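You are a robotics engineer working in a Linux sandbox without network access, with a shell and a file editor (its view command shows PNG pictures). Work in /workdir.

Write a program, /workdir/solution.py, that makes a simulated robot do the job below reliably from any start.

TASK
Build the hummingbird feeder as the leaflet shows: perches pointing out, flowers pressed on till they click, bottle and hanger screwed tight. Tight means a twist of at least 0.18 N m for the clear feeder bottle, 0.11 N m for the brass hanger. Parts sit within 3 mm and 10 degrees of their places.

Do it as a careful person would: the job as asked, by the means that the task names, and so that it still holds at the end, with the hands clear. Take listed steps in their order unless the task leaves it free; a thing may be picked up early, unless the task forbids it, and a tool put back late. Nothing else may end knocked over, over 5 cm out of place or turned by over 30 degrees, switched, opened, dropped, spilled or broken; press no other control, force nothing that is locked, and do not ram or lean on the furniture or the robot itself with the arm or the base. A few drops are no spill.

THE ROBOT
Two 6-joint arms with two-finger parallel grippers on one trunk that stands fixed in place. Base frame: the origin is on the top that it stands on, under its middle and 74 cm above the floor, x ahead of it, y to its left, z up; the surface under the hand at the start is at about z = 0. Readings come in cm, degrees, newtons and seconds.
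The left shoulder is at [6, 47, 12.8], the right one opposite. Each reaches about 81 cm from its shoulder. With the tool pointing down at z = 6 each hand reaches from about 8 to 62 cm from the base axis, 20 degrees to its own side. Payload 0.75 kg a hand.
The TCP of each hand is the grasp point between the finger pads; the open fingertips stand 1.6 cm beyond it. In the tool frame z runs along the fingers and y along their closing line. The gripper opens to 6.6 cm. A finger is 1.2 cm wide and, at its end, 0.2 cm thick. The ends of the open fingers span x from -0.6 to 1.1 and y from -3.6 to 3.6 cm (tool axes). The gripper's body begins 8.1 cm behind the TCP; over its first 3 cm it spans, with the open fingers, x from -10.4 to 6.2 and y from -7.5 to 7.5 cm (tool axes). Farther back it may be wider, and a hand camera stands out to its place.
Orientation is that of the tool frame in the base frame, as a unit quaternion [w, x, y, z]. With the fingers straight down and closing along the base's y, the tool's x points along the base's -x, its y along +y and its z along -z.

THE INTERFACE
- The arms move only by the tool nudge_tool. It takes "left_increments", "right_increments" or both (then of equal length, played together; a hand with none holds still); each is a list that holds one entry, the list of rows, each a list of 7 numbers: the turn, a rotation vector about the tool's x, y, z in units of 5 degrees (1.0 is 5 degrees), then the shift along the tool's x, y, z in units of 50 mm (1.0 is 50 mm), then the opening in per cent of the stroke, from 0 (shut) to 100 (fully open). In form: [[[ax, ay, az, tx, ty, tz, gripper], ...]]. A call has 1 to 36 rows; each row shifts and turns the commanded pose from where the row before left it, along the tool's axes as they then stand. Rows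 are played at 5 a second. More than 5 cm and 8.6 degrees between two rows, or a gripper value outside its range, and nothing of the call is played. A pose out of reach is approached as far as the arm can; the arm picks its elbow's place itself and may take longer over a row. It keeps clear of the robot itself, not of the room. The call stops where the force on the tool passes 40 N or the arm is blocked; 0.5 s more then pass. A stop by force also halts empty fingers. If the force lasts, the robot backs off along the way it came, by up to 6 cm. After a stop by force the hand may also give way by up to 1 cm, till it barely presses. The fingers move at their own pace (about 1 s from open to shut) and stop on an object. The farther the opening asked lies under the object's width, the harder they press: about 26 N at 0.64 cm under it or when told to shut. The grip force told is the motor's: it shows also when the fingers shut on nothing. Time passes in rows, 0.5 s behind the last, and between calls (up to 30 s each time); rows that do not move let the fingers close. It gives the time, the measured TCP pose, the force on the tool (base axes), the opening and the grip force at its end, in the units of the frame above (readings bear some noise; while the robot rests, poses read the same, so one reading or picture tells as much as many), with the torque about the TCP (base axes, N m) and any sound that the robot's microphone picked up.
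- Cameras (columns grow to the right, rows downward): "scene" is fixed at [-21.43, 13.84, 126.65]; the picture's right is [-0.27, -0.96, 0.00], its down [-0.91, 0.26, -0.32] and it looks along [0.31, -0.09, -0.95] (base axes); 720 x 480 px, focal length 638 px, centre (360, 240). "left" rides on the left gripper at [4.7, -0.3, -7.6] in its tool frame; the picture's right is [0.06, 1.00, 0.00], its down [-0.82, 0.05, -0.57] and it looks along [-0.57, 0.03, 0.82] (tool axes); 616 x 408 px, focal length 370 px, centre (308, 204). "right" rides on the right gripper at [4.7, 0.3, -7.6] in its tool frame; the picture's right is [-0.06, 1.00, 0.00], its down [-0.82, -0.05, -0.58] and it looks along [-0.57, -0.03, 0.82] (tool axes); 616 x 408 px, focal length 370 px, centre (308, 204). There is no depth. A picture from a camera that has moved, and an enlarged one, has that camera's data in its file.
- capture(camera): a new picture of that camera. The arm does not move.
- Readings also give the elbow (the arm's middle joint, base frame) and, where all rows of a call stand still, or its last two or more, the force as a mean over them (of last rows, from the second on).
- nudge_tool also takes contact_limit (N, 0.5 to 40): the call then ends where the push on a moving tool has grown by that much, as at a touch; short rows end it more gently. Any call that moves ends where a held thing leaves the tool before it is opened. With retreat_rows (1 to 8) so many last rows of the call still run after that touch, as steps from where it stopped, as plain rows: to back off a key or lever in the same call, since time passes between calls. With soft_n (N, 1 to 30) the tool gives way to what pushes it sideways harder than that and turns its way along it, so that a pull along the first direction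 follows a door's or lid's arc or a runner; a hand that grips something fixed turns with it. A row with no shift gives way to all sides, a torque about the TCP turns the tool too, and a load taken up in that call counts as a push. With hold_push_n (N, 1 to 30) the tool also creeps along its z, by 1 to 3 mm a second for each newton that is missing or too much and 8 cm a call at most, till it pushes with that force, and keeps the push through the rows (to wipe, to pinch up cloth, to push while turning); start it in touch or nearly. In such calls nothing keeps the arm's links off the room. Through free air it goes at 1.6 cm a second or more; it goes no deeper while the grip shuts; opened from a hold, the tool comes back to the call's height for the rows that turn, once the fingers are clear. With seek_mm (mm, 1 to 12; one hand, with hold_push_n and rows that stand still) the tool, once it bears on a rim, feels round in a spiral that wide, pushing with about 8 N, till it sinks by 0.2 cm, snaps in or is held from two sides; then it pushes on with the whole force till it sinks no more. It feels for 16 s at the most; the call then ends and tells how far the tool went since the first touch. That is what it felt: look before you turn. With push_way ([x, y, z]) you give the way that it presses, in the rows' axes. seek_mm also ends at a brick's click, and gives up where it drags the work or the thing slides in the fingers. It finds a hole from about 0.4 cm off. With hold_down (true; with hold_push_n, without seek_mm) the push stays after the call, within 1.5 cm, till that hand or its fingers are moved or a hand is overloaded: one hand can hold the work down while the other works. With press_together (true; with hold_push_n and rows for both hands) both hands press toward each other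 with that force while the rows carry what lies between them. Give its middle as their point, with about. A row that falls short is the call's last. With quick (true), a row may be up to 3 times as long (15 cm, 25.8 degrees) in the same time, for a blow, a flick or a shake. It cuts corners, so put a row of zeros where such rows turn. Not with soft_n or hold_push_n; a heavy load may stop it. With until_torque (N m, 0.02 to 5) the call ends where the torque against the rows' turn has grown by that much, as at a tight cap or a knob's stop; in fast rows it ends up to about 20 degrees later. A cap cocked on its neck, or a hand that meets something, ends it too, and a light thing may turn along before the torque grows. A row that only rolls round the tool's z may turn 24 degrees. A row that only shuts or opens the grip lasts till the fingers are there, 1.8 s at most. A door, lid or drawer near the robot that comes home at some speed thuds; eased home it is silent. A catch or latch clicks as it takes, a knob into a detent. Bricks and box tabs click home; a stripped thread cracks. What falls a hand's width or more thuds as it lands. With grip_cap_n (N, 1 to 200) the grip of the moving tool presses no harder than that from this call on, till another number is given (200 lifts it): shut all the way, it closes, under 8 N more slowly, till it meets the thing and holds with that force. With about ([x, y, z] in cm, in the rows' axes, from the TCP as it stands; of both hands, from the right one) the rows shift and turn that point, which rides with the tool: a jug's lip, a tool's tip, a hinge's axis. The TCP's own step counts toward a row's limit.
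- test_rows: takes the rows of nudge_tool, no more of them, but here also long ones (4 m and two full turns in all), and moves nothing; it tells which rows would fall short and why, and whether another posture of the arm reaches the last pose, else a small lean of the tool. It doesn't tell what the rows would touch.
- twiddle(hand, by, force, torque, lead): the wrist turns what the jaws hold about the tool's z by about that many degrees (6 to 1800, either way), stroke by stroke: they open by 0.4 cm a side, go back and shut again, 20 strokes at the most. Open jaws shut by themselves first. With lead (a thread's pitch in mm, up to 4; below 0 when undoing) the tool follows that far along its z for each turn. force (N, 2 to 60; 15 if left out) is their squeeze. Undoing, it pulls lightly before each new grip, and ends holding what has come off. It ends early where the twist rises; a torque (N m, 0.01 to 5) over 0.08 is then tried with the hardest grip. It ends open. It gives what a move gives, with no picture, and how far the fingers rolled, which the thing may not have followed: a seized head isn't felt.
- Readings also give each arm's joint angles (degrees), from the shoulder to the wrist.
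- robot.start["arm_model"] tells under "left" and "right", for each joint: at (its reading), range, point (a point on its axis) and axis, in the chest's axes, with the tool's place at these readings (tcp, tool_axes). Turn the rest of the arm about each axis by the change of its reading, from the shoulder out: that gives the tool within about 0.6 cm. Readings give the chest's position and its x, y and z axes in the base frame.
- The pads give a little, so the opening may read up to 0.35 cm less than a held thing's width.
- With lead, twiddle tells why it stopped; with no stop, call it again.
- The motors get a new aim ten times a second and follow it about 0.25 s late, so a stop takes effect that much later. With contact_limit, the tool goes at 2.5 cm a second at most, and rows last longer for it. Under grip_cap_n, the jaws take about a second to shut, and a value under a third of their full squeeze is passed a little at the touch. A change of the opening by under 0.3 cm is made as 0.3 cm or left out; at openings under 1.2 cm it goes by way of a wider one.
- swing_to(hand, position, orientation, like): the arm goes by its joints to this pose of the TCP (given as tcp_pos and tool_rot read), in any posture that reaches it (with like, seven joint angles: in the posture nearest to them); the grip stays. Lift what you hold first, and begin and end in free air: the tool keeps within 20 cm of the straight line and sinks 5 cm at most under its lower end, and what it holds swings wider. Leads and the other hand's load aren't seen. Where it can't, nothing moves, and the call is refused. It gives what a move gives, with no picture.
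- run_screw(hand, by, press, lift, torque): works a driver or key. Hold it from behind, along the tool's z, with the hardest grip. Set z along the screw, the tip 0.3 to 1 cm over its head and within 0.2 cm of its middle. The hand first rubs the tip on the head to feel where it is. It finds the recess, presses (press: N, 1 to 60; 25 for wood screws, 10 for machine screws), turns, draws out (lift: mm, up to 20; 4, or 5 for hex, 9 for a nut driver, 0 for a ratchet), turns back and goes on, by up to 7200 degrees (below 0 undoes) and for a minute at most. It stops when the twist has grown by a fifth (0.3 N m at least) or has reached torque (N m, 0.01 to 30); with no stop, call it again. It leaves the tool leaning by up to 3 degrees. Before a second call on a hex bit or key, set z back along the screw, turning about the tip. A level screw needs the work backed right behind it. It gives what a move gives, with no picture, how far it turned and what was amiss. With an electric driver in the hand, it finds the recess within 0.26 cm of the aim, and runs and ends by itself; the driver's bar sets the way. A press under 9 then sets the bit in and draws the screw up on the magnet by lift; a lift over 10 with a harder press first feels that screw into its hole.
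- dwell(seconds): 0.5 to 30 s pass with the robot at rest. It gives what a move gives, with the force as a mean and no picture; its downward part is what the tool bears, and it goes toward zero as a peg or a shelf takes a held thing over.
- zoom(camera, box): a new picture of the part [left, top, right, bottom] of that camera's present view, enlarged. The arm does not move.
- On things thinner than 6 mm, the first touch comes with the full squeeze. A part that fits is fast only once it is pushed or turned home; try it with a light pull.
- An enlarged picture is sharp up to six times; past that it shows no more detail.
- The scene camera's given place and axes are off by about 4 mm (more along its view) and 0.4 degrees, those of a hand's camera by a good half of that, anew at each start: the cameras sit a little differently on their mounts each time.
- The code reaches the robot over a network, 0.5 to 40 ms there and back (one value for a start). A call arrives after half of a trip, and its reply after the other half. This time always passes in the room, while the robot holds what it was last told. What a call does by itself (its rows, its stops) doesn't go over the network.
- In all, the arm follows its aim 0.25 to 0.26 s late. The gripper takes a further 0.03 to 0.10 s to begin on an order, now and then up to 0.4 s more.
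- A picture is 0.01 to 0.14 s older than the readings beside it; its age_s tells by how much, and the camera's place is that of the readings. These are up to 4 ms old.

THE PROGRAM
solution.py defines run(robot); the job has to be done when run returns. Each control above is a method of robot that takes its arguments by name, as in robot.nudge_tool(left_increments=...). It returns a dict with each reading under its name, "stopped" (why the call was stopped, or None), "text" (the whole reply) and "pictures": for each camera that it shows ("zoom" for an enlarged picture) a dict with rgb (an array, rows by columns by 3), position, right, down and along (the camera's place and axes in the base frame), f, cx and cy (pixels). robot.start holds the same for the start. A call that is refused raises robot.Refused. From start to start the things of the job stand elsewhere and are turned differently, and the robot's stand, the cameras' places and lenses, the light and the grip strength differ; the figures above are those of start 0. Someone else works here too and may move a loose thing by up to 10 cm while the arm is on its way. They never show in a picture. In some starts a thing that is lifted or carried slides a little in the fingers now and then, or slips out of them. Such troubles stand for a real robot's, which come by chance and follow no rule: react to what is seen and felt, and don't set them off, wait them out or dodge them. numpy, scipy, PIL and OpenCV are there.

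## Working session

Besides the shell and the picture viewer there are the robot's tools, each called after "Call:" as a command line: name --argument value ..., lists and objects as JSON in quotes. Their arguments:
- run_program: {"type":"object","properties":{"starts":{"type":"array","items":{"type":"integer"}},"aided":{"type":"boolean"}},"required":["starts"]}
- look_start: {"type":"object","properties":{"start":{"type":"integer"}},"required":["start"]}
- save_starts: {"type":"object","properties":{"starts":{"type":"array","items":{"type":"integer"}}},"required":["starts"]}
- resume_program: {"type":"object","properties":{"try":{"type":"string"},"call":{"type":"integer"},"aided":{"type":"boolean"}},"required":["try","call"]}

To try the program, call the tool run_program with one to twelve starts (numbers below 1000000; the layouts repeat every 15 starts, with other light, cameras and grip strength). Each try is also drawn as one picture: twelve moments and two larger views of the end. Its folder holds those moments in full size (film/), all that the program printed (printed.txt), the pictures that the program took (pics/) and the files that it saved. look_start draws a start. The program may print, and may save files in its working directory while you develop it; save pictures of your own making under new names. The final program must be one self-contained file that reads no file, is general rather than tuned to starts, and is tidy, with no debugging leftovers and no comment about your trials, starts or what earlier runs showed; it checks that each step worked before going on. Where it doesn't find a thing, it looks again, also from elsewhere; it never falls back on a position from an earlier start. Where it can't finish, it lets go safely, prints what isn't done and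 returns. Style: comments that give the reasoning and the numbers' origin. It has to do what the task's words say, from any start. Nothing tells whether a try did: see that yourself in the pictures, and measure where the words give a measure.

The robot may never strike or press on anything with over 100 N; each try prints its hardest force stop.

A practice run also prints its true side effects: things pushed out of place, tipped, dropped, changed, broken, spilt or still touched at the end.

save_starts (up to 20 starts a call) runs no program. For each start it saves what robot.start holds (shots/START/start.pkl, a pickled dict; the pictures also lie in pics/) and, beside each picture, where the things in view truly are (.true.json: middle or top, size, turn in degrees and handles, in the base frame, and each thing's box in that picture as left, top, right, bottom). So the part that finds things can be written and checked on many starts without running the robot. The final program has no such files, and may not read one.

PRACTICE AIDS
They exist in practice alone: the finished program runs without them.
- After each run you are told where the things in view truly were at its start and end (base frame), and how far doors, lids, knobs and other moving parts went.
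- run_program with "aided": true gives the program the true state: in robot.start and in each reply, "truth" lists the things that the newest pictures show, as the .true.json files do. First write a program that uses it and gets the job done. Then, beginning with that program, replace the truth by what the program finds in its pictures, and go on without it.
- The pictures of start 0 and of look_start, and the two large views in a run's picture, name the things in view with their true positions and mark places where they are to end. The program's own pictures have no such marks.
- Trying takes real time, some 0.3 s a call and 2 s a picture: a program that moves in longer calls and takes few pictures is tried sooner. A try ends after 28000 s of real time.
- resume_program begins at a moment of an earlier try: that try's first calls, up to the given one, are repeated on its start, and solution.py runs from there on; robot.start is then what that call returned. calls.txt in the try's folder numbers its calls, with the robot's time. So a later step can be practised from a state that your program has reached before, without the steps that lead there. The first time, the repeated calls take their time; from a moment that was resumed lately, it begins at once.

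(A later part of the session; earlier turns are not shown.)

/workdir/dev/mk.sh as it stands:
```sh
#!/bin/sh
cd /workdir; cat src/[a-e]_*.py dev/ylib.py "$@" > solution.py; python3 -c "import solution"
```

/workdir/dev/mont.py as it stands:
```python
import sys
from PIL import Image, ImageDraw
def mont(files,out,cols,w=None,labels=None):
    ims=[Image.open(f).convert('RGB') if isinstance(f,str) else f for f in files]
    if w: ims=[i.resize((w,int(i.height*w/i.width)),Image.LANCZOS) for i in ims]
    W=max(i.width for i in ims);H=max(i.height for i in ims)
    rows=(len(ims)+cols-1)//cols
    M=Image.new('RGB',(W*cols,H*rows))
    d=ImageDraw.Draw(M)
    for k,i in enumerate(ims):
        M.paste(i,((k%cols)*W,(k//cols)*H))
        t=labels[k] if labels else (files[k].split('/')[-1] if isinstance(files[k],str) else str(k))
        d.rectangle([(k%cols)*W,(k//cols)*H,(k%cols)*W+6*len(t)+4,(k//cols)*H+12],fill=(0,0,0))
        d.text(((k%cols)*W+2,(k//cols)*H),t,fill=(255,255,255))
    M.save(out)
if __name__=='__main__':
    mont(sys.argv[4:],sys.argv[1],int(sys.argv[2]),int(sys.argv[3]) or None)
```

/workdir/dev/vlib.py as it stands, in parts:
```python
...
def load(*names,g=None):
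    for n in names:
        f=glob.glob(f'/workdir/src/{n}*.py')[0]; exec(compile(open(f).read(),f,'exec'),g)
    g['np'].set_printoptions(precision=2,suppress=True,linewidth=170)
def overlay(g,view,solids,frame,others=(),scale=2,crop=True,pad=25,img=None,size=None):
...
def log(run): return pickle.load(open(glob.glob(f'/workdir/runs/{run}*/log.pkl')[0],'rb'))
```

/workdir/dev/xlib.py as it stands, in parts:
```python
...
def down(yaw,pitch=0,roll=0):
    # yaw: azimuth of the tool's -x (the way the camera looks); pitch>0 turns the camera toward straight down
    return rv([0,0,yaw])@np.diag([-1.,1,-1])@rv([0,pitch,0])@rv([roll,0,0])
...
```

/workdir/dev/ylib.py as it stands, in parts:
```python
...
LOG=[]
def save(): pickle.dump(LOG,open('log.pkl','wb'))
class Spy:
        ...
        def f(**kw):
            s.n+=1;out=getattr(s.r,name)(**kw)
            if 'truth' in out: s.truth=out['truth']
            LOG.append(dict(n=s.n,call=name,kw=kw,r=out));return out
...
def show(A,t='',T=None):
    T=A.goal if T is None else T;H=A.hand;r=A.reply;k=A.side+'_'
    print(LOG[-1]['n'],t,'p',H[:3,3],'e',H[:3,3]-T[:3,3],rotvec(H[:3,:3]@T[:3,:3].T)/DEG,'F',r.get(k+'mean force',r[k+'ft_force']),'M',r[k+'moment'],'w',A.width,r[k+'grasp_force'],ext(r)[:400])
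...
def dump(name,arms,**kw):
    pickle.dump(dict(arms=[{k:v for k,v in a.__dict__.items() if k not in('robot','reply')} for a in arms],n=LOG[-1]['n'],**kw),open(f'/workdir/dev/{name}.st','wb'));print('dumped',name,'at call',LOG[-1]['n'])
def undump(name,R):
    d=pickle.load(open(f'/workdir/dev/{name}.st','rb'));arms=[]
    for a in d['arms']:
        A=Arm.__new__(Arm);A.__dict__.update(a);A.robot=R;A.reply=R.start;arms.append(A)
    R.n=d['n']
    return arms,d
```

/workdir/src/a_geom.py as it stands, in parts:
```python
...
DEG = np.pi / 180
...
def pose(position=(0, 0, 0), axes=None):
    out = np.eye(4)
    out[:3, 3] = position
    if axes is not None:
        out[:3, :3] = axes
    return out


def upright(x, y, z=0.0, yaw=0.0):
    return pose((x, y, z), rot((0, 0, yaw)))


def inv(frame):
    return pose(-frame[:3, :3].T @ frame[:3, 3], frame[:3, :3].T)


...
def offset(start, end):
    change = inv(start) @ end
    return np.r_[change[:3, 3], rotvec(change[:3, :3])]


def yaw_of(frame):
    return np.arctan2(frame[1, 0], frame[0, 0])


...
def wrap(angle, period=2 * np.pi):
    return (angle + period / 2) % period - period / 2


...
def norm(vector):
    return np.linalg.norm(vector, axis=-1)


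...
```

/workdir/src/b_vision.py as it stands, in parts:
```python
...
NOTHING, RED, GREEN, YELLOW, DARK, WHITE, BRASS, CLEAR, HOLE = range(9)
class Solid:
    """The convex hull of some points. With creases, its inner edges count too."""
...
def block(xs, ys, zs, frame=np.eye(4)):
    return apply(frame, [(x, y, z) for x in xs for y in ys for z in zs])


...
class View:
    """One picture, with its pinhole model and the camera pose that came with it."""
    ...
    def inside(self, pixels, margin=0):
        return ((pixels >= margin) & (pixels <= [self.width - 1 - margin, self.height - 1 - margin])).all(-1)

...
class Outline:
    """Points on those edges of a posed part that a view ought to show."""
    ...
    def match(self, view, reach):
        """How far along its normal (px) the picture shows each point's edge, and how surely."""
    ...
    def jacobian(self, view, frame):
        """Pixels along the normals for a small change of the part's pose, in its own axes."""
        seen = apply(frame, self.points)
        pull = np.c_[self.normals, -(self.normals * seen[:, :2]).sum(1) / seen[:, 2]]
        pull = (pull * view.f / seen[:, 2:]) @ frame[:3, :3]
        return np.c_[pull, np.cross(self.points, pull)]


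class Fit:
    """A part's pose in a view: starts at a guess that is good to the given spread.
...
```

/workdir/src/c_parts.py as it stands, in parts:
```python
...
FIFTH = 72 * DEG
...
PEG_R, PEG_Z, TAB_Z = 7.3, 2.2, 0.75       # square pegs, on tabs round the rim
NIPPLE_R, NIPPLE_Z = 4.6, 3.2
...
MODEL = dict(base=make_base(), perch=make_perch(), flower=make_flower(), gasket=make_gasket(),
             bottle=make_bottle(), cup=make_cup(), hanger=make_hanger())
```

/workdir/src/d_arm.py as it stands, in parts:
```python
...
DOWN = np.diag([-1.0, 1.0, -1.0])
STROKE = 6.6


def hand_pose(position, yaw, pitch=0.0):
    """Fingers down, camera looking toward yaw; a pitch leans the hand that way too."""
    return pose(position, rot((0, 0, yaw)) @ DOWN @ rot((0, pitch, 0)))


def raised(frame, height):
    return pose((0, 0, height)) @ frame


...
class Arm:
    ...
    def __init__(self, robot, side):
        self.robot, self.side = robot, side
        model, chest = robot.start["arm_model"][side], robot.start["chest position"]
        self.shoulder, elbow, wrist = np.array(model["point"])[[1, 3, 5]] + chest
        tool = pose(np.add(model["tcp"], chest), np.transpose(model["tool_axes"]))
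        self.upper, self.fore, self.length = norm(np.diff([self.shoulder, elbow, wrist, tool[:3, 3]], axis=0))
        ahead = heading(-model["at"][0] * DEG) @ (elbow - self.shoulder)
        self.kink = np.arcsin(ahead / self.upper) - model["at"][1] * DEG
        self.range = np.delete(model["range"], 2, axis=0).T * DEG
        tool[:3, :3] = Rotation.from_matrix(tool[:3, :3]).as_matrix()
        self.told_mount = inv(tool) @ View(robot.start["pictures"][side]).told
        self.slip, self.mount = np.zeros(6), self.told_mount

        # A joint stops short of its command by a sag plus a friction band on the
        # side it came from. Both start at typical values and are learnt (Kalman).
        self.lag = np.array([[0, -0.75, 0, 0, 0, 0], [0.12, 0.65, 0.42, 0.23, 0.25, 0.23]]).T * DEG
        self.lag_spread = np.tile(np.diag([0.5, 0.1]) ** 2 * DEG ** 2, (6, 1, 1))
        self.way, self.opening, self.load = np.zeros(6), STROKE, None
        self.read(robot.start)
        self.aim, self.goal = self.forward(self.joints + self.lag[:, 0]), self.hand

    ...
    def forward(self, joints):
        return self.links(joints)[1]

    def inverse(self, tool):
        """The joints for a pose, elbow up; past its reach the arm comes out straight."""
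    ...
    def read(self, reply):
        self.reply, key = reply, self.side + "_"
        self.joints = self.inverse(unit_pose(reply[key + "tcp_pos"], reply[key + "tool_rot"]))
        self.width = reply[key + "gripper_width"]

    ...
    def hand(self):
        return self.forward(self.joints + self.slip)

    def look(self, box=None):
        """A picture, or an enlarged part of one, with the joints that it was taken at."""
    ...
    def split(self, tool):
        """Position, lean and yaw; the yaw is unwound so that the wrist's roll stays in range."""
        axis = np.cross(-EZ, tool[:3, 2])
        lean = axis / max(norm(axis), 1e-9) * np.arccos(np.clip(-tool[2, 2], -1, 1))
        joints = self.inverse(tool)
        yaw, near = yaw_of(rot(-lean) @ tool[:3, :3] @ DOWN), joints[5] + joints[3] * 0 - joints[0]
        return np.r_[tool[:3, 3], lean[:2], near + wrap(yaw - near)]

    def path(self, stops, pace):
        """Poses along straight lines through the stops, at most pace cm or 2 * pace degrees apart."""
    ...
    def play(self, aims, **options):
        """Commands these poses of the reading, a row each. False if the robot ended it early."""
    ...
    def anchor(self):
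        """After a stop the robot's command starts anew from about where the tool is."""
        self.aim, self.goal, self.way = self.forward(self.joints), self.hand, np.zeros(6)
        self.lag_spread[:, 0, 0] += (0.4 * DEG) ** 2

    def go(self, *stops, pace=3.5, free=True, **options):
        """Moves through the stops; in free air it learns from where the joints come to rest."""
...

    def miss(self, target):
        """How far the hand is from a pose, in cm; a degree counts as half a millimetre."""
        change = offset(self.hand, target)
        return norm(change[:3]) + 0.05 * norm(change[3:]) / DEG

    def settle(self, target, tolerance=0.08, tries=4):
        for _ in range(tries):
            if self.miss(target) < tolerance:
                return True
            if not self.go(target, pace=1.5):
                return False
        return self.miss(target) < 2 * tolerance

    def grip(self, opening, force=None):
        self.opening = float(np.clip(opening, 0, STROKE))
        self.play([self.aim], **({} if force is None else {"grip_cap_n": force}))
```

View /workdir/dev/m1.png

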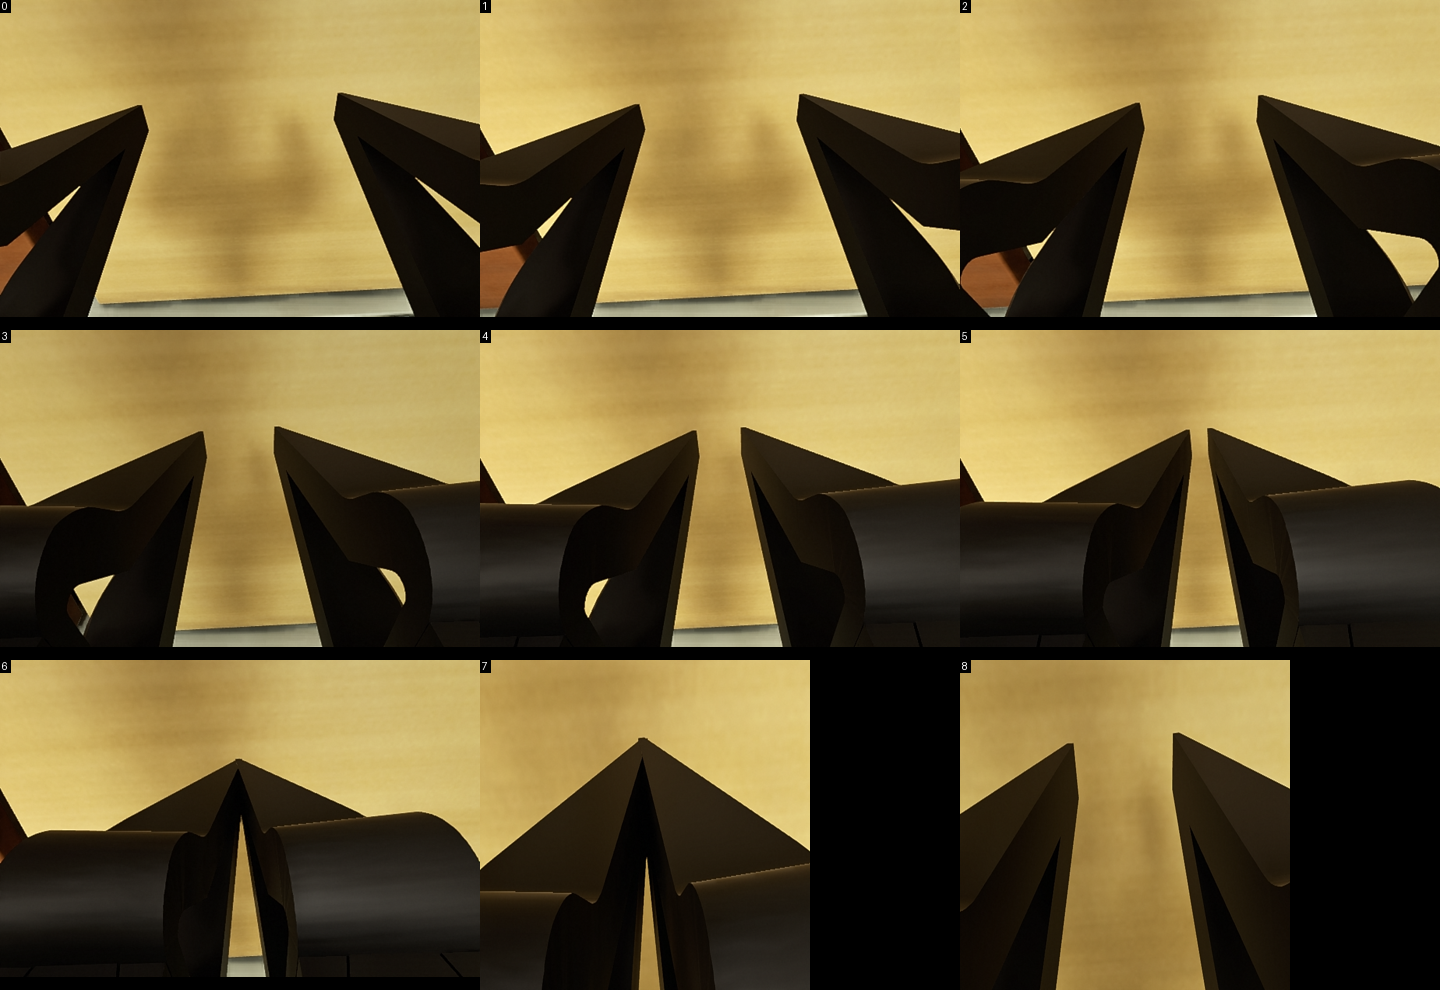

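```bash
cd /workdir/dev; cat > g5.py <<'E'
from geofit import *
st=pickle.load(open('s1.st','rb'));X=st['arms'][1]['mount']
L=[e for e in log('008') if e.get('tag') in('finger','fz')]
V=[(View(list(e['r']['pictures'].values())[0]),e['w']) for e in L]
def make(p,w):
    out=[]
    for s in (-1,1):
        out.append(np.array([(x,s*(w/2+y)+p['c'],z) for xs,ys,z in (((p['x0'],p['x1']),(p['y0'],p['y1']),p['z']),((p['x2'],p['x3']),(p['y2'],p['y3']),-3.4)) for x in xs for y in ys]))
    return out
par=dict(x0=-.35,x1=.85,y0=0,y1=.2,x2=-1.6,x3=2.1,y2=.1,y3=1.7,z=1.6,c=0);free=list(par)
for reach in (14,10,7,5,3,3,2.5,2.5):
    H=np.eye(len(free))/.2**2;b=np.zeros(len(free))
    for v,w in V:
        if w<.3: continue
        raw=make(par,w);S=[Solid(r,DARK) for r in raw];o=Outline(v,S,inv(X));sh,su=o.match(v,reach);J=o.jacobian(v,inv(X))
        dp=[[(a-c)/1e-3 for a,c in zip(make({**par,k:par[k]+1e-3},w),raw)] for k in free]
        G=np.array([[(d[s][a]*(1-t)+d[s][c]*t)@J[m,:3] for d in dp] for m,((s,a,c),t) in enumerate(zip(o.source,o.part))])
        wt=o.weight*su/(1+(sh/(.5*reach))**2)**2/1.5**2;H+=G.T@(wt[:,None]*G);b+=G.T@(wt*sh)
    for k,d in zip(free,np.linalg.solve(H,b)): par[k]+=d
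print({k:'%.2f(%.2f)'%(par[k],s) for k,s in zip(free,np.sqrt(np.diag(np.linalg.inv(H))))})
ims=[]
for i in (0,2,4,8):
    v,w=V[i];S=[Solid(r,DARK) for r in make(par,w)]
    S+=[Solid(block((-2,1.55),(s*(w/2+.25),s*(w/2+6)),(-7,-3.6)),DARK) for s in (-1,1)]
    ims.append(overlay(globals(),v,S,inv(X),scale=1,crop=False))
mont(ims,'m1.png',2)
E
python3 g5.py
```

```text
{'x0': '-0.14(0.01)', 'x1': '0.81(0.01)', 'y0': '-0.01(0.00)', 'y1': '0.28(0.02)', 'x2': '-1.99(0.02)', 'x3': '2.06(0.00)', 'y2': '0.51(0.01)', 'y3': '1.83(0.01)', 'z': '1.62(0.02)', 'c': '-0.01(0.00)'}
```

View /workdir/dev/m1.png

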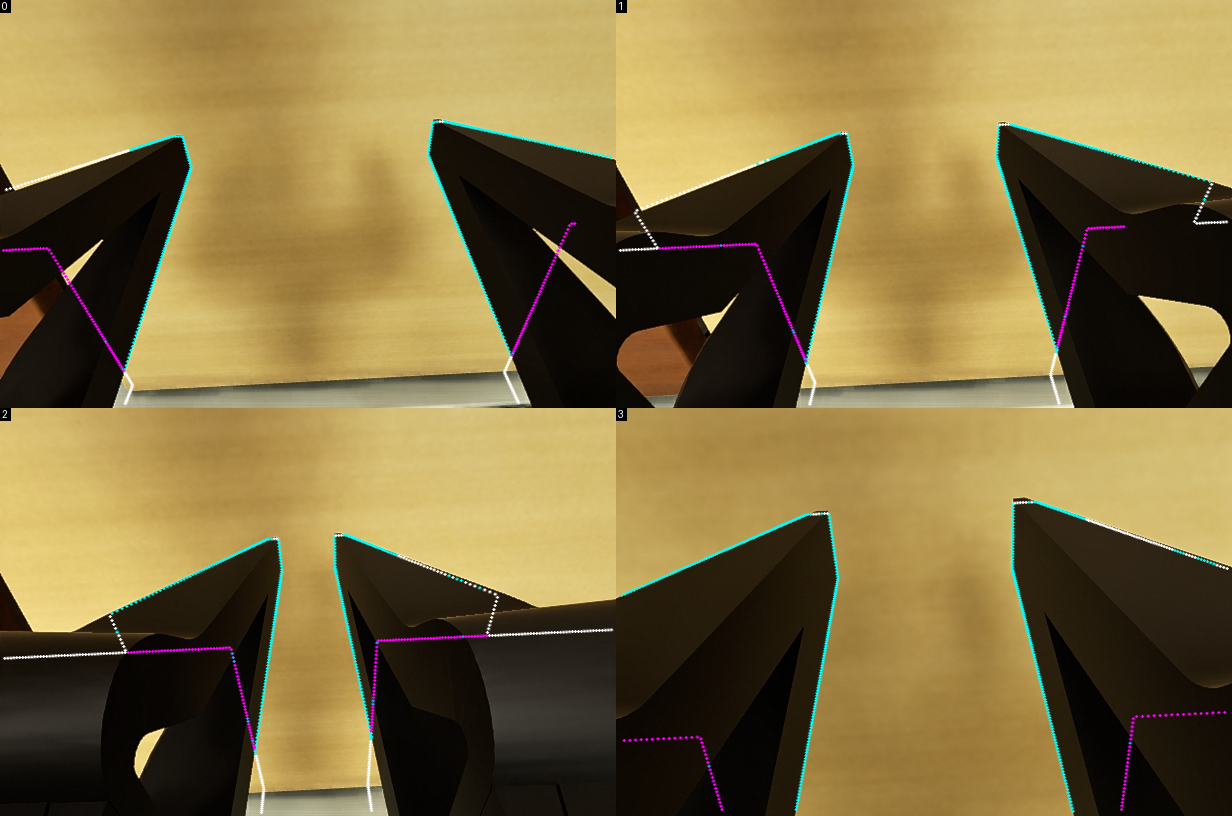

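```bash
cd /workdir
cat >> src/c_parts.py <<'E'


def fingers(width):
    """The fingers in the tool's axes, as far as they hide things from the hand's camera."""
    cuts = [((-0.14, 0.83), (0, 0.25), 1.62), ((-2.6, 2.5), (0.67, 2.33), -5)]
    return [Solid(points * (1, side, 1) + (0, side * width / 2, 0), DARK, edges=False) for side in (-1, 1)
            for points in (np.vstack([block(xs, ys, [z]) for xs, ys, z in cuts]), block((-2, 2), (0.9, 7), (-7, -3.6)))]
E
cat >> dev/ylib.py <<'E'
def hide(A): return [(fingers(A.width),inv(A.mount))]
def locate(A,v,name,G,sp,others=(),reaches=(12,8,5,3,2.5)):
    c=inv(v.camera);f=Fit(v,MODEL[name],c@G,np.array(sp)*[1,1,1,DEG,DEG,DEG],hide(A)+[(MODEL[n],c@F) for n,F in others],reaches)
    LOG[-1].setdefault('fits',[]).append((name,f.frame,A.width,A.mount));return v.camera@f.frame,f
def o6(a,b): return offset(a,b)*[10,10,10,57.3,57.3,57.3]
def pick(A,name,P,G,opening,force=None,high=4):
    """G: hand in the part's frame"""
    A.opening=opening;A.go(raised(P@G,high+5));A.go(raised(P@G,high));v=A.look()
    P2,f=locate(A,v,name,P,[.5,.5,.05,.2,.2,4],reaches=(24,16,10,6,3,2.5));print('seen',name,o6(P,P2),'q%.2f'%f.quality);P=P2
    A.go(raised(P@G,1));A.go(P@G,pace=1);A.settle(P@G,.1,2);show(A,'at grasp');A.grip(0,force);show(A,'shut');I0=inv(A.hand)@P
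    A.go(raised(P@G,high),pace=2);v=A.look();P2,f=locate(A,v,name,A.hand@I0,[.2,.1,.1,2,2,3]);I=inv(A.hand)@P2
    print('in hand',o6(I0,I),'vs plan',o6(inv(G),I),'q%.2f'%f.quality,np.sqrt(np.diag(f.covariance))*[10,10,10,57,57,57]);return I
E
cat > dev/y2.py <<'E'
def run(robot):
    R=Spy(robot);(L,Rt),d=undump('s1',R);W=d['W']
    try:
        P=upright(25.6,22.0,0,-97*DEG)@pose((-1.35,0,0));G=hand_pose((.5,0,1.62+.55),0,10*DEG)
        L.go(hand_pose((22,18,14),-97*DEG));I=pick(L,'perch',P,G,3.6,20)
        k=min(range(5),key=lambda k:abs(wrap(yaw_of(W)+k*FIFTH+30*DEG)));S=upright(0,0,0,k*FIFTH)@pose((PEG_R,0,PEG_Z))
        L.go(raised(W@S@inv(I),4));dump('s2',[L,Rt],W=W,I=I,S=S)
        for off in ((0,0),(.1,0),(0,.1),(-.15,0),(0,-.2),(.25,0)):
            for h in (1,.3):
                L.go(raised(W@S@pose((*off,0))@inv(I),h),pace=1.5);v=L.look()
                P,f=locate(L,v,'perch',L.hand@I,[.05,.03,.05,1,1,1]);W2,g=locate(L,v,'base',W,[.15,.15,.08,.2,.2,1],[('perch',P)])
                print(' h',h,'dI',o6(I,inv(L.hand)@P),'dW',o6(W,W2),'q %.2f %.2f'%(f.quality,g.quality),'rel',o6(W2@S,P));W=W2;I=inv(L.hand)@P
            T=W@S@pose((*off,0))@inv(I);L.go(raised(T,.1),pace=.5);print(' pre',o6(W@S,L.hand@I))
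            L.go(raised(T,-.7),pace=.25,free=False);show(L,'down %s'%(off,));v=L.look()
            P,f=locate(L,v,'perch',L.hand@I,[.05,.03,.2,3,3,1]);W2,g=locate(L,v,'base',W,[.15,.15,.08,.2,.2,1],[('perch',P)]);print(' post',o6(W2@S,P),'dI',o6(I,inv(L.hand)@P));I=inv(L.hand)@P
    finally: save()
E
dev/mk.sh dev/y2.py
cat > dev/fits.py <<'E'
from vlib import *
load('a','b','c',g=globals())
L=log(sys.argv[1]);es=[e for e in L if 'pictures' in e['r'] and e['r']['pictures']]
sel=[int(a) for a in sys.argv[3:]];ims=[];lab=[]
for i in sel or range(len(es)):
    e=es[i];v=View(list(e['r']['pictures'].values())[0]);im=Image.fromarray(v.rgb.astype(np.uint8));F=e.get('fits',[])
    for n,f,w,m in F: im=overlay(globals(),v,MODEL[n],f,[(fingers(w),inv(m))]+[(MODEL[a],b) for a,b,_,_ in F if a!=n],scale=1,crop=False,img=im)
    ims.append(im);lab.append('%d call %d'%(i,e['n']))
mont(ims,'/workdir/dev/m1.png',int(sys.argv[2]),labels=lab);print(len(es))
E
```

```text
(no output)
```

Call:
resume_program --try "008_start0" --call 51

```text
start 0: the program ran to its end; ended at 127 s after 52 calls; force stops 0; side effects: hf perch3 is still touched; picture: runs/009_start0/film.png
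truly, at the start (base frame, cm): feeder base middle [17.6, 4.3, 2.0], turned -81.0 degrees; green perch middle [18.2, 21.4, 0.8], turned -127.0 degrees; green perch middle [20.5, 30.3, 0.8], turned -82.0 degrees; green perch middle [19.7, 37.2, 0.8], turned -117.0 degrees; green perch middle [25.6, 22.0, 0.8], turned -97.0 degrees; green perch middle [27.3, 30.9, 0.8], turned -88.0 degrees; black gasket middle [4.1, -14.1, 2.0], turned -96.0 degrees; red ant guard cup middle [17.8, -24.1, 1.0], turned -79.0 degrees; yellow flower middle [4.1, 16.2, 0.8], turned -125.0 degrees; yellow flower middle [10.9, 30.8, 0.8], turned -80.0 degrees; yellow flower middle [-2.5, 32.1, 0.8], turned -96.0 degrees; yellow flower middle [3.9, 21.7, 0.8], turned -123.0 degrees; yellow flower middle [1.5, 27.5, 0.8], turned -105.0 degrees; clear feeder bottle middle [19.0, -15.3, 7.1], turned -120.0 degrees; brass hanger middle [5.0, -30.2, 2.1], turned -73.0 degrees; leaflet middle [43.6, 15.5, 13.3], turned -85.0 degrees
truly, at the end (base frame, cm): feeder base middle [17.4, 4.6, 2.0], turned -79.0 degrees; green perch middle [18.2, 21.4, 0.8], turned -127.0 degrees; green perch middle [20.5, 30.3, 0.8], turned -82.0 degrees; green perch middle [19.7, 37.2, 0.8], turned -117.0 degrees; green perch middle [25.8, 1.0, 2.3], turned -26.0 degrees; black gasket middle [4.1, -14.1, 2.0], turned -96.0 degrees; red ant guard cup middle [17.8, -24.1, 1.0], turned -79.0 degrees; yellow flower middle [4.1, 16.2, 0.8], turned -125.0 degrees; yellow flower middle [10.9, 30.8, 0.8], turned -80.0 degrees; yellow flower middle [-2.5, 32.1, 0.8], turned -96.0 degrees; yellow flower middle [3.9, 21.7, 0.8], turned -123.0 degrees; yellow flower middle [1.5, 27.5, 0.8], turned -105.0 degrees; clear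 feeder bottle middle [19.0, -15.3, 7.1], turned -120.0 degrees; brass hanger middle [5.0, -30.2, 2.1], turned -73.0 degrees; leaflet middle [43.6, 15.5, 13.3], turned -85.0 degrees; gasket rest middle [4.1, -14.1, 0.9], turned -96.0 degrees
 0.60 0.91 rel [ 0.15  0.39  2.3  -0.03 -0.19 -0.05]
 pre [ 0.96 -1.02  2.9  -0.16 -0.27  0.37]
74 down (0.1, 0) p [24.79  0.78  3.68] e [-0.05  0.06  0.12] [-0.1   0.02  0.25] F [1.1, -3.3, 2.7] M [0.21, -0.01, 0.0] w 1.52 16.9 
 post [ 0.12  0.33 -5.49 -0.19  0.03  0.11] dI [-0.02 -0.    0.02 -0.02  0.08  0.01]
 h 1 dI [ 0.07  0.01 -0.    0.01  0.15  0.04] dW [-0.8  -0.12 -0.06  0.    0.    0.84] q 0.54 0.93 rel [ 0.57 -0.14  9.38  0.31  0.22 -0.51]
 h 0.3 dI [-0.07 -0.   -0.01 -0.02 -0.2   0.02] dW [-0.08  0.47 -0.07  0.    0.01  0.11] q 0.59 0.93 rel [-0.44  2.02  2.68  0.07 -0.23 -0.21]
 pre [-0.18  0.71  3.04 -0.41 -0.08  0.1 ]
81 down (0, 0.1) p [24.84  1.    3.63] e [-0.07 -0.05  0.08] [-0.14 -0.18 -0.06] F [1.9, -2.4, 4.3] M [0.16, 0.22, 0.0] w 1.52 16.2 
 post [ 0.12  0.13 -6.07 -0.22 -0.16 -0.39] dI [ 0.01 -0.02 -0.01 -0.08  0.03  0.01]
 h 1 dI [ 0.02 -0.   -0.    0.05  0.02  0.02] dW [-0.42 -0.77 -0.01  0.01 -0.    0.59] q 0.55 0.90 rel [-1.32 -0.78  9.09 -0.02 -0.01 -0.61]
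 h 0.3 dI [-0.02  0.01 -0.    0.01 -0.02 -0.01] dW [-0.49 -0.09 -0.22 -0.01  0.01  0.1 ] q 0.58 0.90 rel [-2.1  -0.39  3.61  0.   -0.17  0.13]
 pre [ 0.36 -1.31  2.87 -0.24 -0.24 -0.01]
88 down (-0.15, 0) p [24.72  1.18  3.58] e [ 0.03 -0.04  0.06] [-0.29  0.   -0.02] F [2.8, -2.8, 3.5] M [0.26, 0.01, -0.05] w 1.52 16.2 
 post [-0.56  0.19 -6.51 -0.38 -0.07 -0.1 ] dI [-0.   -0.   -0.   -0.02  0.04 -0.04]
 h 1 dI [ 0.08  0.01 -0.01  0.04  0.15  0.05] dW [-0.47 -1.47  0.3   0.03 -0.01  0.34] q 0.56 0.94 rel [ 1.88 -1.6   9.18 -0.    0.51 -0.39]
 h 0.3 dI [-0.07 -0.   -0.01 -0.02 -0.17  0.  ] dW [-0.42 -0.26 -0.26 -0.    0.01  0.07] q 0.59 0.94 rel [ 0.59 -0.85  2.49  0.23 -0.06  0.08]
 pre [-0.28 -1.09 -1.04  0.1  -0.12 -0.08]
95 down (0, -0.2) p [24.53  1.21  3.62] e [-0.07  0.08  0.09] [0.1  0.07 0.03] F [1.9, 0.7, 3.0] M [0.24, 0.0, -0.05] w 1.52 16.8 
 post [-0.6  -0.63 -6.15  0.1   0.08  0.4 ] dI [-0.    0.01 -0.01  0.04  0.   -0.  ]
 h 1 dI [ 0.08  0.01 -0.    0.03  0.17  0.08] dW [ 0.08 -0.92  0.3   0.03 -0.   -0.39] q 0.53 0.95 rel [ 2.91  0.69 11.47  0.14  0.24  0.4 ]
 h 0.3 dI [ 0.03  0.   -0.03  0.04  0.05  0.01] dW [-0.51 -0.28 -0.46 -0.02  0.01  0.05] q 0.55 0.97 rel [ 3.06  0.88  5.21 -0.02 -0.05  0.03]
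 pre [ 0.73 -1.23  0.07  0.12  0.33 -0.11]
102 down (0.25, 0) p [24.71  1.14  3.5 ] e [-0.05 -0.08 -0.03] [-0.19 -0.12 -0.11] F [0.7, -2.8, 3.1] M [0.16, 0.1, -0.03] w 1.52 16.6 
 post [ 0.37 -0.21 -7.5  -0.26 -0.41  0.07] dI [-0.05 -0.   -0.06 -0.14 -0.25 -0.04]
```

```bash
cd /workdir; head -12 runs/009_start0/printed.txt | cut -c1-250; cd dev; python3 fits.py 009 2 0 1 2 3 4 19
```

```text
seen perch [ 1.69  2.87  0.03  0.    0.02 -0.33] q0.91
57 at grasp p [25.98 22.56  2.19] e [ 0.02 -0.08  0.01] [-0.13 -0.03 -0.15] F [0.8, -2.1, 4.1] M [0.18, 0.19, 0.07] w 3.6 0.1 
58 shut p [26.02 22.65  2.07] e [ 0.06  0.01 -0.1 ] [ 0.13  0.02 -0.07] F [-0.53, 0.14, 3.98] M [-0.28, -0.15, -0.02] w 1.52 16.9 
in hand [ 0.39  0.05  0.92  0.27 -0.19 -0.46] vs plan [ 0.62 -0.5   1.91  0.31 -0.31 -0.39] q0.72 [0.19 0.16 0.48 0.71 0.51 0.39]
dumped s2 at call 61
 h 1 dI [ 0.09  0.03 -0.02 -0.01  0.49  0.12] dW [ 0.61 -0.63  0.    0.01  0.   -0.2 ] q 0.55 0.91 rel [0.55 0.3  9.98 0.03 0.71 0.29]
 h 0.3 dI [-0.02 -0.   -0.01 -0.03  0.01  0.07] dW [ 0.04 -0.37  0.23  0.01 -0.01 -0.09] q 0.60 0.92 rel [-0.38  1.29 -0.08  0.05  0.2  -0.08]
 pre [ 0.46  0.49  0.56  0.03 -0.06 -0.21]
67 down (0, 0) p [24.7   0.69  3.48] e [-0.06  0.07 -0.03] [ 0.28 -0.02  0.35] F [1.2, -3.3, 2.0] M [0.2, 0.0, -0.04] w 1.52 16.5 
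 post [-0.63  0.35 -7.39  0.22  0.28  0.32] dI [-0.01 -0.    0.04  0.01  0.17  0.03]
 h 1 dI [0.08 0.   0.   0.03 0.11 0.04] dW [-0.45 -0.4   0.64  0.04 -0.02  0.26] q 0.54 0.94 rel [ 1.32 -0.13  7.79  0.23  0.32 -0.24]
 h 0.3 dI [-0.08  0.   -0.01 -0.   -0.23  0.03] dW [-0.47  0.01 -0.16 -0.    0.01  0.12] q 0.60 0.91 rel [ 0.15  0.39  2.3  -0.03 -0.19 -0.05]
20
```

View /workdir/dev/m1.png

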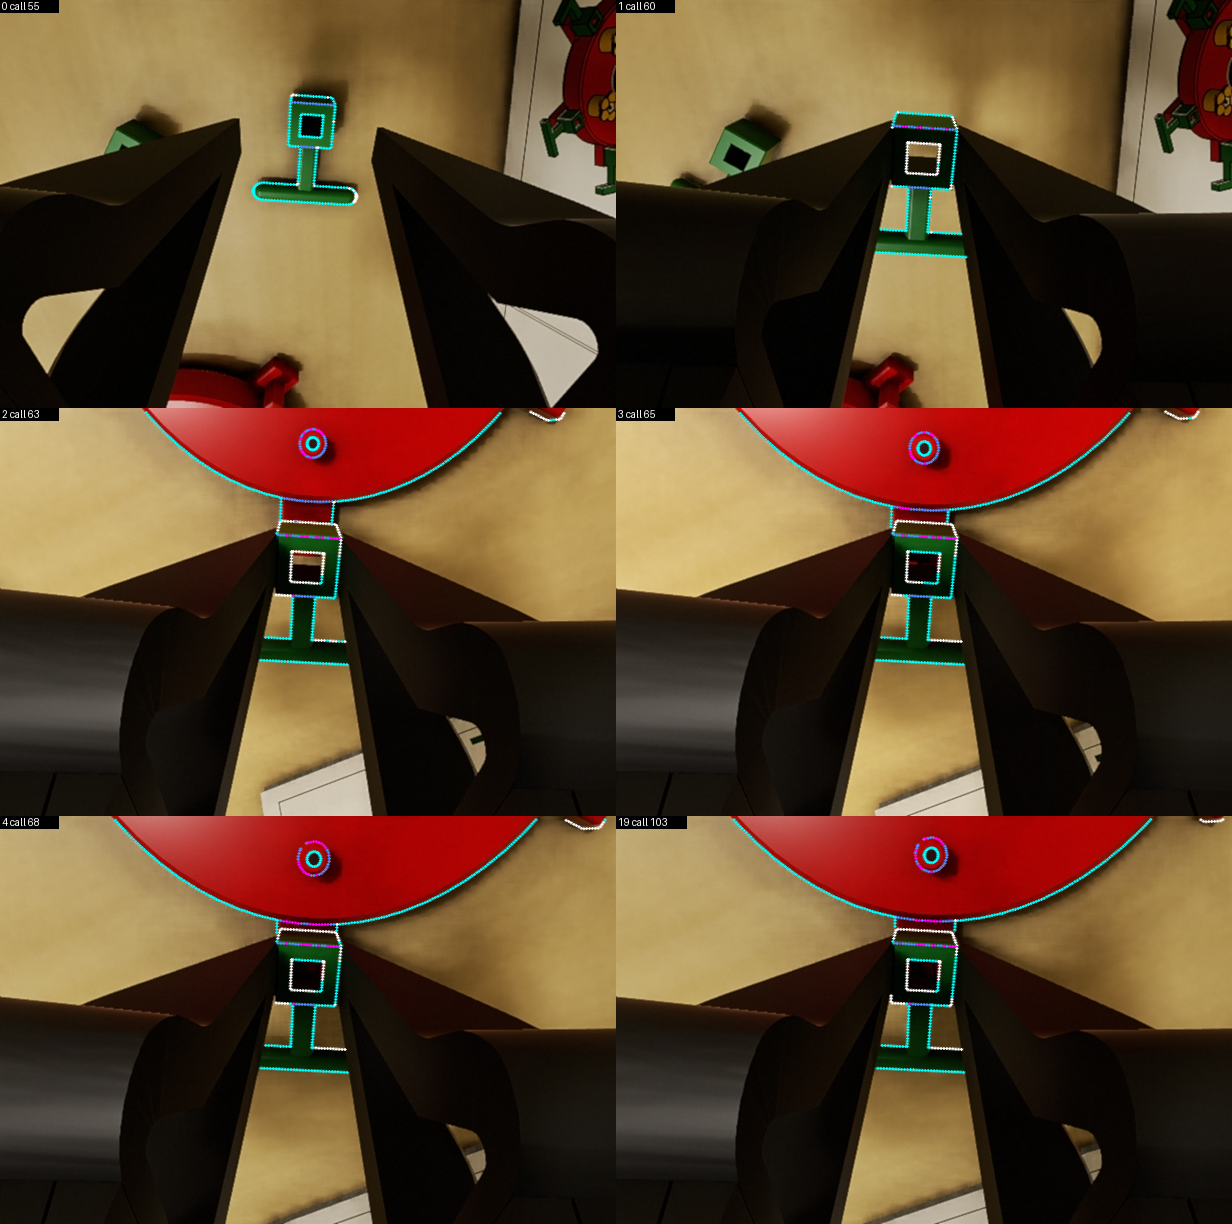

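```bash
cd /workdir; cat > dev/y3.py <<'E'
def run(robot):
    R=Spy(robot);(L,Rt),d=undump('s1',R);W=d['W']
    try:
        L.go(hand_pose((22,8,12),-1));L.go(hand_pose((24,1,8),-.5,.17));q0=L.inverse(L.aim);amp=np.array([.4,1.5,1.2,.6,.6,.6])*DEG
        def cmd(qs): L.play([L.forward(q) for q in qs]);return (L.joints-q0)/DEG
        def pic(): L.look([300,200,316,212]);return (L.joints-q0)/DEG
        out=[]
        for s in np.r_[np.arange(0,1,.125),np.arange(1,-1,-.125),np.arange(-1,1,.25),np.arange(1,-1.1,-.5)]:
            out.append((s*amp/DEG,cmd([q0+s*amp])))
        D=dict(stairs=out);rng=np.random.default_rng(0);band=np.array([.13,.65,.42,.23,.25,.23])*DEG
        for mode in ('uni','dither1','dither2'):
            out=[]
            for k in range(7):
                cmd([q0+rng.uniform(-2,2,6)*amp]*2)
                if mode=='uni': qs=[q0-band*s for s in (3.5,3.5,2.6,1.8,1.1,.5,.15,0)]
                if mode=='dither1': qs=[q0+band*s*(-1)**i for i,s in enumerate(np.linspace(4,.5,12))]+[q0]
                if mode=='dither2': qs=[q0+band*s*(-1)**(i//2) for i,s in enumerate(np.linspace(2.2,.5,14))]+[q0]
                a=cmd(qs);out.append((a,pic(),L.hand[:3,3]))
            a,b,p=map(np.array,zip(*out));print(mode,'mean',b.mean(0),'sd',b.std(0),'read-pic',(a-b).mean(0),(a-b).std(0),'mm',p.std(0)*10);D[mode]=out
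        pickle.dump(D,open('d.pkl','wb'))
    finally: save()
E
dev/mk.sh dev/y3.py
```

```text
(no output)
```

Call:
resume_program --try "008_start0" --call 51

```text
start 0: the program ran to its end; ended at 202 s after 102 calls; force stops 0; side effects: none; picture: runs/010_start0/film.png
truly, at the start (base frame, cm): feeder base middle [17.6, 4.3, 2.0], turned -81.0 degrees; green perch middle [18.2, 21.4, 0.8], turned -127.0 degrees; green perch middle [20.5, 30.3, 0.8], turned -82.0 degrees; green perch middle [19.7, 37.2, 0.8], turned -117.0 degrees; green perch middle [25.6, 22.0, 0.8], turned -97.0 degrees; green perch middle [27.3, 30.9, 0.8], turned -88.0 degrees; black gasket middle [4.1, -14.1, 2.0], turned -96.0 degrees; red ant guard cup middle [17.8, -24.1, 1.0], turned -79.0 degrees; yellow flower middle [4.1, 16.2, 0.8], turned -125.0 degrees; yellow flower middle [10.9, 30.8, 0.8], turned -80.0 degrees; yellow flower middle [-2.5, 32.1, 0.8], turned -96.0 degrees; yellow flower middle [3.9, 21.7, 0.8], turned -123.0 degrees; yellow flower middle [1.5, 27.5, 0.8], turned -105.0 degrees; clear feeder bottle middle [19.0, -15.3, 7.1], turned -120.0 degrees; brass hanger middle [5.0, -30.2, 2.1], turned -73.0 degrees; leaflet middle [43.6, 15.5, 13.3], turned -85.0 degrees
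truly, at the end (base frame, cm): feeder base middle [17.6, 4.3, 2.0], turned -81.0 degrees; green perch middle [18.2, 21.4, 0.8], turned -127.0 degrees; green perch middle [20.5, 30.3, 0.8], turned -82.0 degrees; green perch middle [19.7, 37.2, 0.8], turned -117.0 degrees; green perch middle [25.6, 22.0, 0.8], turned -97.0 degrees; black gasket middle [4.1, -14.1, 2.0], turned -96.0 degrees; red ant guard cup middle [17.8, -24.1, 1.0], turned -79.0 degrees; yellow flower middle [4.1, 16.2, 0.8], turned -125.0 degrees; yellow flower middle [10.9, 30.8, 0.8], turned -80.0 degrees; yellow flower middle [-2.5, 32.1, 0.8], turned -96.0 degrees; yellow flower middle [3.9, 21.7, 0.8], turned -123.0 degrees; yellow flower middle [1.5, 27.5, 0.8], turned -105.0 degrees; clear feeder bottle middle [19.0, -15.3, 7.1], turned -120.0 degrees; brass hanger middle [5.0, -30.2, 2.1], turned -73.0 degrees; leaflet middle [43.6, 15.5, 13.3], turned -85.0 degrees; gasket rest middle [4.1, -14.1, 0.9], turned -96.0 degrees
uni mean [-0.28  0.75 -0.7  -0.16  0.29 -0.15] sd [0.05 0.1  0.23 0.08 0.14 0.12] read-pic [ 0.03  0.1  -0.16 -0.03  0.05  0.03] [0.02 0.04 0.06 0.04 0.06 0.06] mm [0.28 0.56 0.45]
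dither1 mean [-0.29  1.34 -0.39  0.08  0.45 -0.12] sd [0.04 0.17 0.23 0.07 0.1  0.06] read-pic [ 0.03  0.12 -0.19 -0.02  0.09  0.05] [0.02 0.06 0.12 0.04 0.11 0.03] mm [0.46 0.61 0.96]
dither2 mean [-0.32  1.66 -0.53  0.22  0.57 -0.1 ] sd [0.08 0.15 0.28 0.04 0.17 0.11] read-pic [ 0.02  0.1  -0.16 -0.02  0.08 -0.01] [0.02 0.04 0.05 0.05 0.03 0.03] mm [0.66 0.59 0.92]
```

```bash
cd /workdir/dev; cat > plot.py <<'E'
import numpy as np
from PIL import Image,ImageDraw
def plot(curves,size=(400,300),title='',dots=True):
    im=Image.new('RGB',size,'white');d=ImageDraw.Draw(im)
    X=np.concatenate([c[0] for c in curves]);Y=np.concatenate([c[1] for c in curves]);x0,x1,y0,y1=X.min(),X.max()+1e-9,Y.min(),Y.max()+1e-9
    for (x,y),col in zip(curves,['blue','red','green','orange','purple','black']*5):
        P=[(20+(a-x0)/(x1-x0)*(size[0]-30),size[1]-20-(b-y0)/(y1-y0)*(size[1]-45)) for a,b in zip(x,y)];d.line(P,fill=col)
        if dots: [d.ellipse([a-1.5,b-1.5,a+1.5,b+1.5],fill=col) for a,b in P]
    d.text((30,size[1]-14),'%s x %.2f..%.2f y %.2f..%.2f'%(title,x0,x1,y0,y1),fill='black');return im
E
python3 -c "
from vlib import *
from plot import *
D=pickle.load(open(glob.glob('../runs/010*/d.pkl')[0],'rb'));c,q=map(np.array,zip(*D['stairs']))
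mont([plot([(c[:25,j],q[:25,j]),(c[24:33,j],q[24:33,j]),(c[32:,j],q[32:,j])],title=str(j)) for j in range(6)],'m1.png',3)"
```

```text
(no output)
```

View /workdir/dev/m1.png

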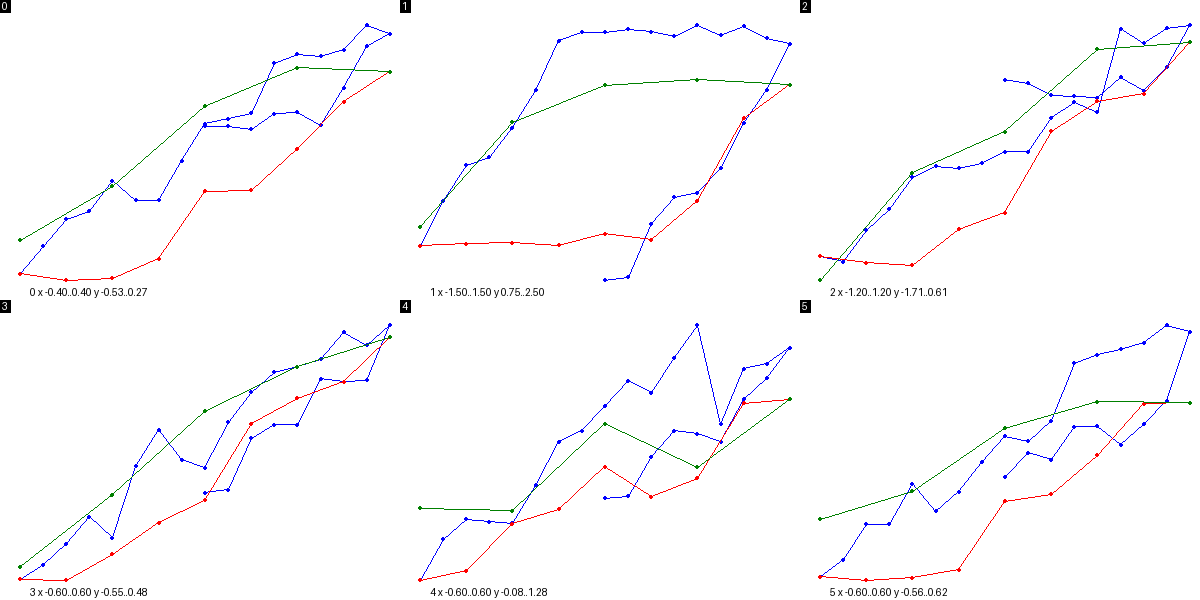

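```bash
cd /workdir; python3 - <<'E'
s=open('src/d_arm.py').read()
a=s.index('    def go(');b=s.index('    def miss(')
s=s[:a]+'''    def yielding(self, joints):
        """How far the joints' springs give for each newton that the tool pushes down."""
        height = self.forward(joints)[2, 3]
        lever = np.array([self.forward(joints + 1e-4 * axis)[2, 3] - height for axis in np.eye(6)]) / 1e-4
        return -lever / 100 / STIFFNESS

    def go(self, *stops, pace=3.5, free=True, push=0.0, **options):
        """Moves through the stops, then pushes straight down with that many newtons.

        In free air it learns from where the joints come to rest.
        """
        start = at = self.joints
        give, aims, travel = self.yielding(start), [], np.zeros(6)
        command = self.inverse(self.aim) - self.push * give
        if self.push > push:
            aims += [self.forward(command + force * give) for force in np.linspace(self.push, push, 3)[1:]]
            self.push = push
        for tool in self.path([self.hand, *stops], pace):
            wanted = self.inverse(tool) - self.slip
            # Turning a joint round costs more accuracy than a tiny step gains.
            moves = ((wanted - at) * self.way > 0) | (np.abs(wanted - at) > 0.25 * self.lag[:, 1])
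            way = np.where(moves, np.sign(wanted - at), self.way)
            travel = np.where(way == self.way, travel, 0) + moves * np.abs(wanted - at)
            at, self.way = np.where(moves, wanted, at), way
            command = np.where(moves, at + self.lag[:, 0] + way * self.lag[:, 1], command)
            aims.append(self.forward(command + self.push * give))
        if push > self.push:
            forces = np.linspace(self.push, push, int((push - self.push) / 4) + 2)[1:]
            aims += [self.forward(command + force * give) for force in (*forces, push, push)]
        self.goal, self.push = stops[-1], push
        if not self.play(aims, **options):
            return False
        self.lag_spread[:, 0, 0] += (0.03 * DEG) ** 2 + (0.006 * norm((at - start)[:3])) ** 2
        for j in np.flatnonzero(travel > 0.2 * self.lag[:, 1]) if free and not push else ():
            seen, spread = np.array([1, self.way[j]]), self.lag_spread[j]
            gain = spread @ seen / (seen @ spread @ seen + SCATTER[j] ** 2)
            self.lag[j] += gain * (command[j] - self.joints[j] - seen @ self.lag[j])
            spread -= np.outer(gain, seen @ spread)
        return True

'''+s[b:]
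s=s.replace("STROKE = 6.6\n","STROKE = 6.6\nSTIFFNESS = np.array([65, 400, 320, 16, 56, 16])     # N m / rad, from pressing on the table\nSCATTER = np.array([0.07, 0.14, 0.2, 0.1, 0.15, 0.12]) * DEG  # of a joint that repeats a move\n")
s=s.replace("self.way, self.opening, self.load = np.zeros(6), STROKE, None","self.way, self.opening, self.push, self.load = np.zeros(6), STROKE, 0.0, None")
s=s.replace("self.aim, self.goal, self.way = self.forward(self.joints), self.hand, np.zeros(6)","self.aim, self.goal, self.way, self.push = self.forward(self.joints), self.hand, np.zeros(6), 0.0")
s=s.replace("[0.12, 0.65, 0.42, 0.23, 0.25, 0.23]]).T","[0.12, 0.7, 0.38, 0.17, 0.2, 0.2]]).T").replace("np.diag([0.5, 0.1])","np.diag([0.5, 0.08])").replace("joints[5] + joints[3] * 0 - joints[0]","joints[5] - joints[0]")
open('src/d_arm.py','w').write(s)
E
cat >> dev/ylib.py <<'E'
def both(A,name,I,W,S,t='',zs=.05):
    v=A.look();P,f=locate(A,v,name,A.hand@I,[.05,.03,zs,1,1,1]);W2,g=locate(A,v,'base',W,[.15,.15,.08,.2,.2,1],[(name,P)])
    print(' ',t,'dI',o6(I,inv(A.hand)@P),'dW',o6(W,W2)[[0,1,2,5]],'q %.2f %.2f'%(f.quality,g.quality),'rel',o6(W2@S,P));return inv(A.hand)@P,W2
E
cat > dev/y4.py <<'E'
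def run(robot):
    R=Spy(robot);(L,Rt),d=undump('s2',R);W,I,S=d['W'],d['I'],d['S'];L.push=Rt.push=0.;L.lag[:,1]=np.array([0.12, 0.7, 0.38, 0.17, 0.2, 0.2])*DEG
    try:
        for off in ((.2,0),(0,.3),(0,0)):
            L.go(raised(W@S@inv(I),2.5));L.go(raised(W@S@pose((*off,0))@inv(I),.6),pace=1);I,W=both(L,'perch',I,W,S,'hover')
            T=W@S@pose((*off,0))@inv(I);L.go(raised(T,-.6),pace=.25,free=False);show(L,'down %s'%(off,));I,W=both(L,'perch',I,W,S,'post',.2)
        T=raised(W@S@inv(I),TAB_Z-PEG_Z)
        for f in (0,4,8,14):
            L.go(T,pace=.25,free=False,push=f);show(L,'seat %d'%f)
        I,W=both(L,'perch',I,W,S,'seated',.2)
        L.go(L.hand,free=False);L.grip(2.6);L.go(raised(T,4),pace=1.5);L.grip(4.4);v=L.look();W,g=locate(L,v,'base',W,[.15,.15,.08,.2,.2,1]);P,f=locate(L,v,'perch',raised(W@S,-1.45),[.2,.2,.3,2,2,3]);print('perch',o6(W@S,P),f.quality)
        P=upright(10.9,30.8,0,-80*DEG);G=hand_pose((.2,0,1.62+.6),0,10*DEG)
        L.go(raised(L.hand,5));I=pick(L,'flower',P,G,4.4,20);S=S@pose((NIPPLE_R-PEG_R,0,NIPPLE_Z-PEG_Z))
        L.go(raised(L.hand,5));L.go(raised(W@S@inv(I),4));dump('s3',[L,Rt],W=W,I=I,S=S)
        L.go(raised(W@S@inv(I),.6),pace=1);I,W=both(L,'flower',I,W,S,'hover');T=raised(W@S@inv(I),-.5);L.go(T,pace=.25,free=False);show(L,'half');I,W=both(L,'flower',I,W,S,'half',.2)
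        T=raised(W@S@inv(I),-1)
        for f in (0,4,8,12,16,20):
            L.go(T,pace=.25,free=False,push=f);show(L,'seat %d'%f)
        I,W=both(L,'flower',I,W,S,'seated',.3)
        L.go(L.hand,free=False);L.grip(3.6);L.go(raised(T,4),pace=1.5);L.grip(5);v=L.look();W,g=locate(L,v,'base',W,[.15,.15,.08,.2,.2,1]);P,f=locate(L,v,'flower',raised(W@S,-1),[.2,.2,.3,2,2,3]);print('flower',o6(W@S,P),f.quality)
        dump('s4',[L,Rt],W=W)
    finally: save()
E
dev/mk.sh dev/y4.py
```

```text
(no output)
```

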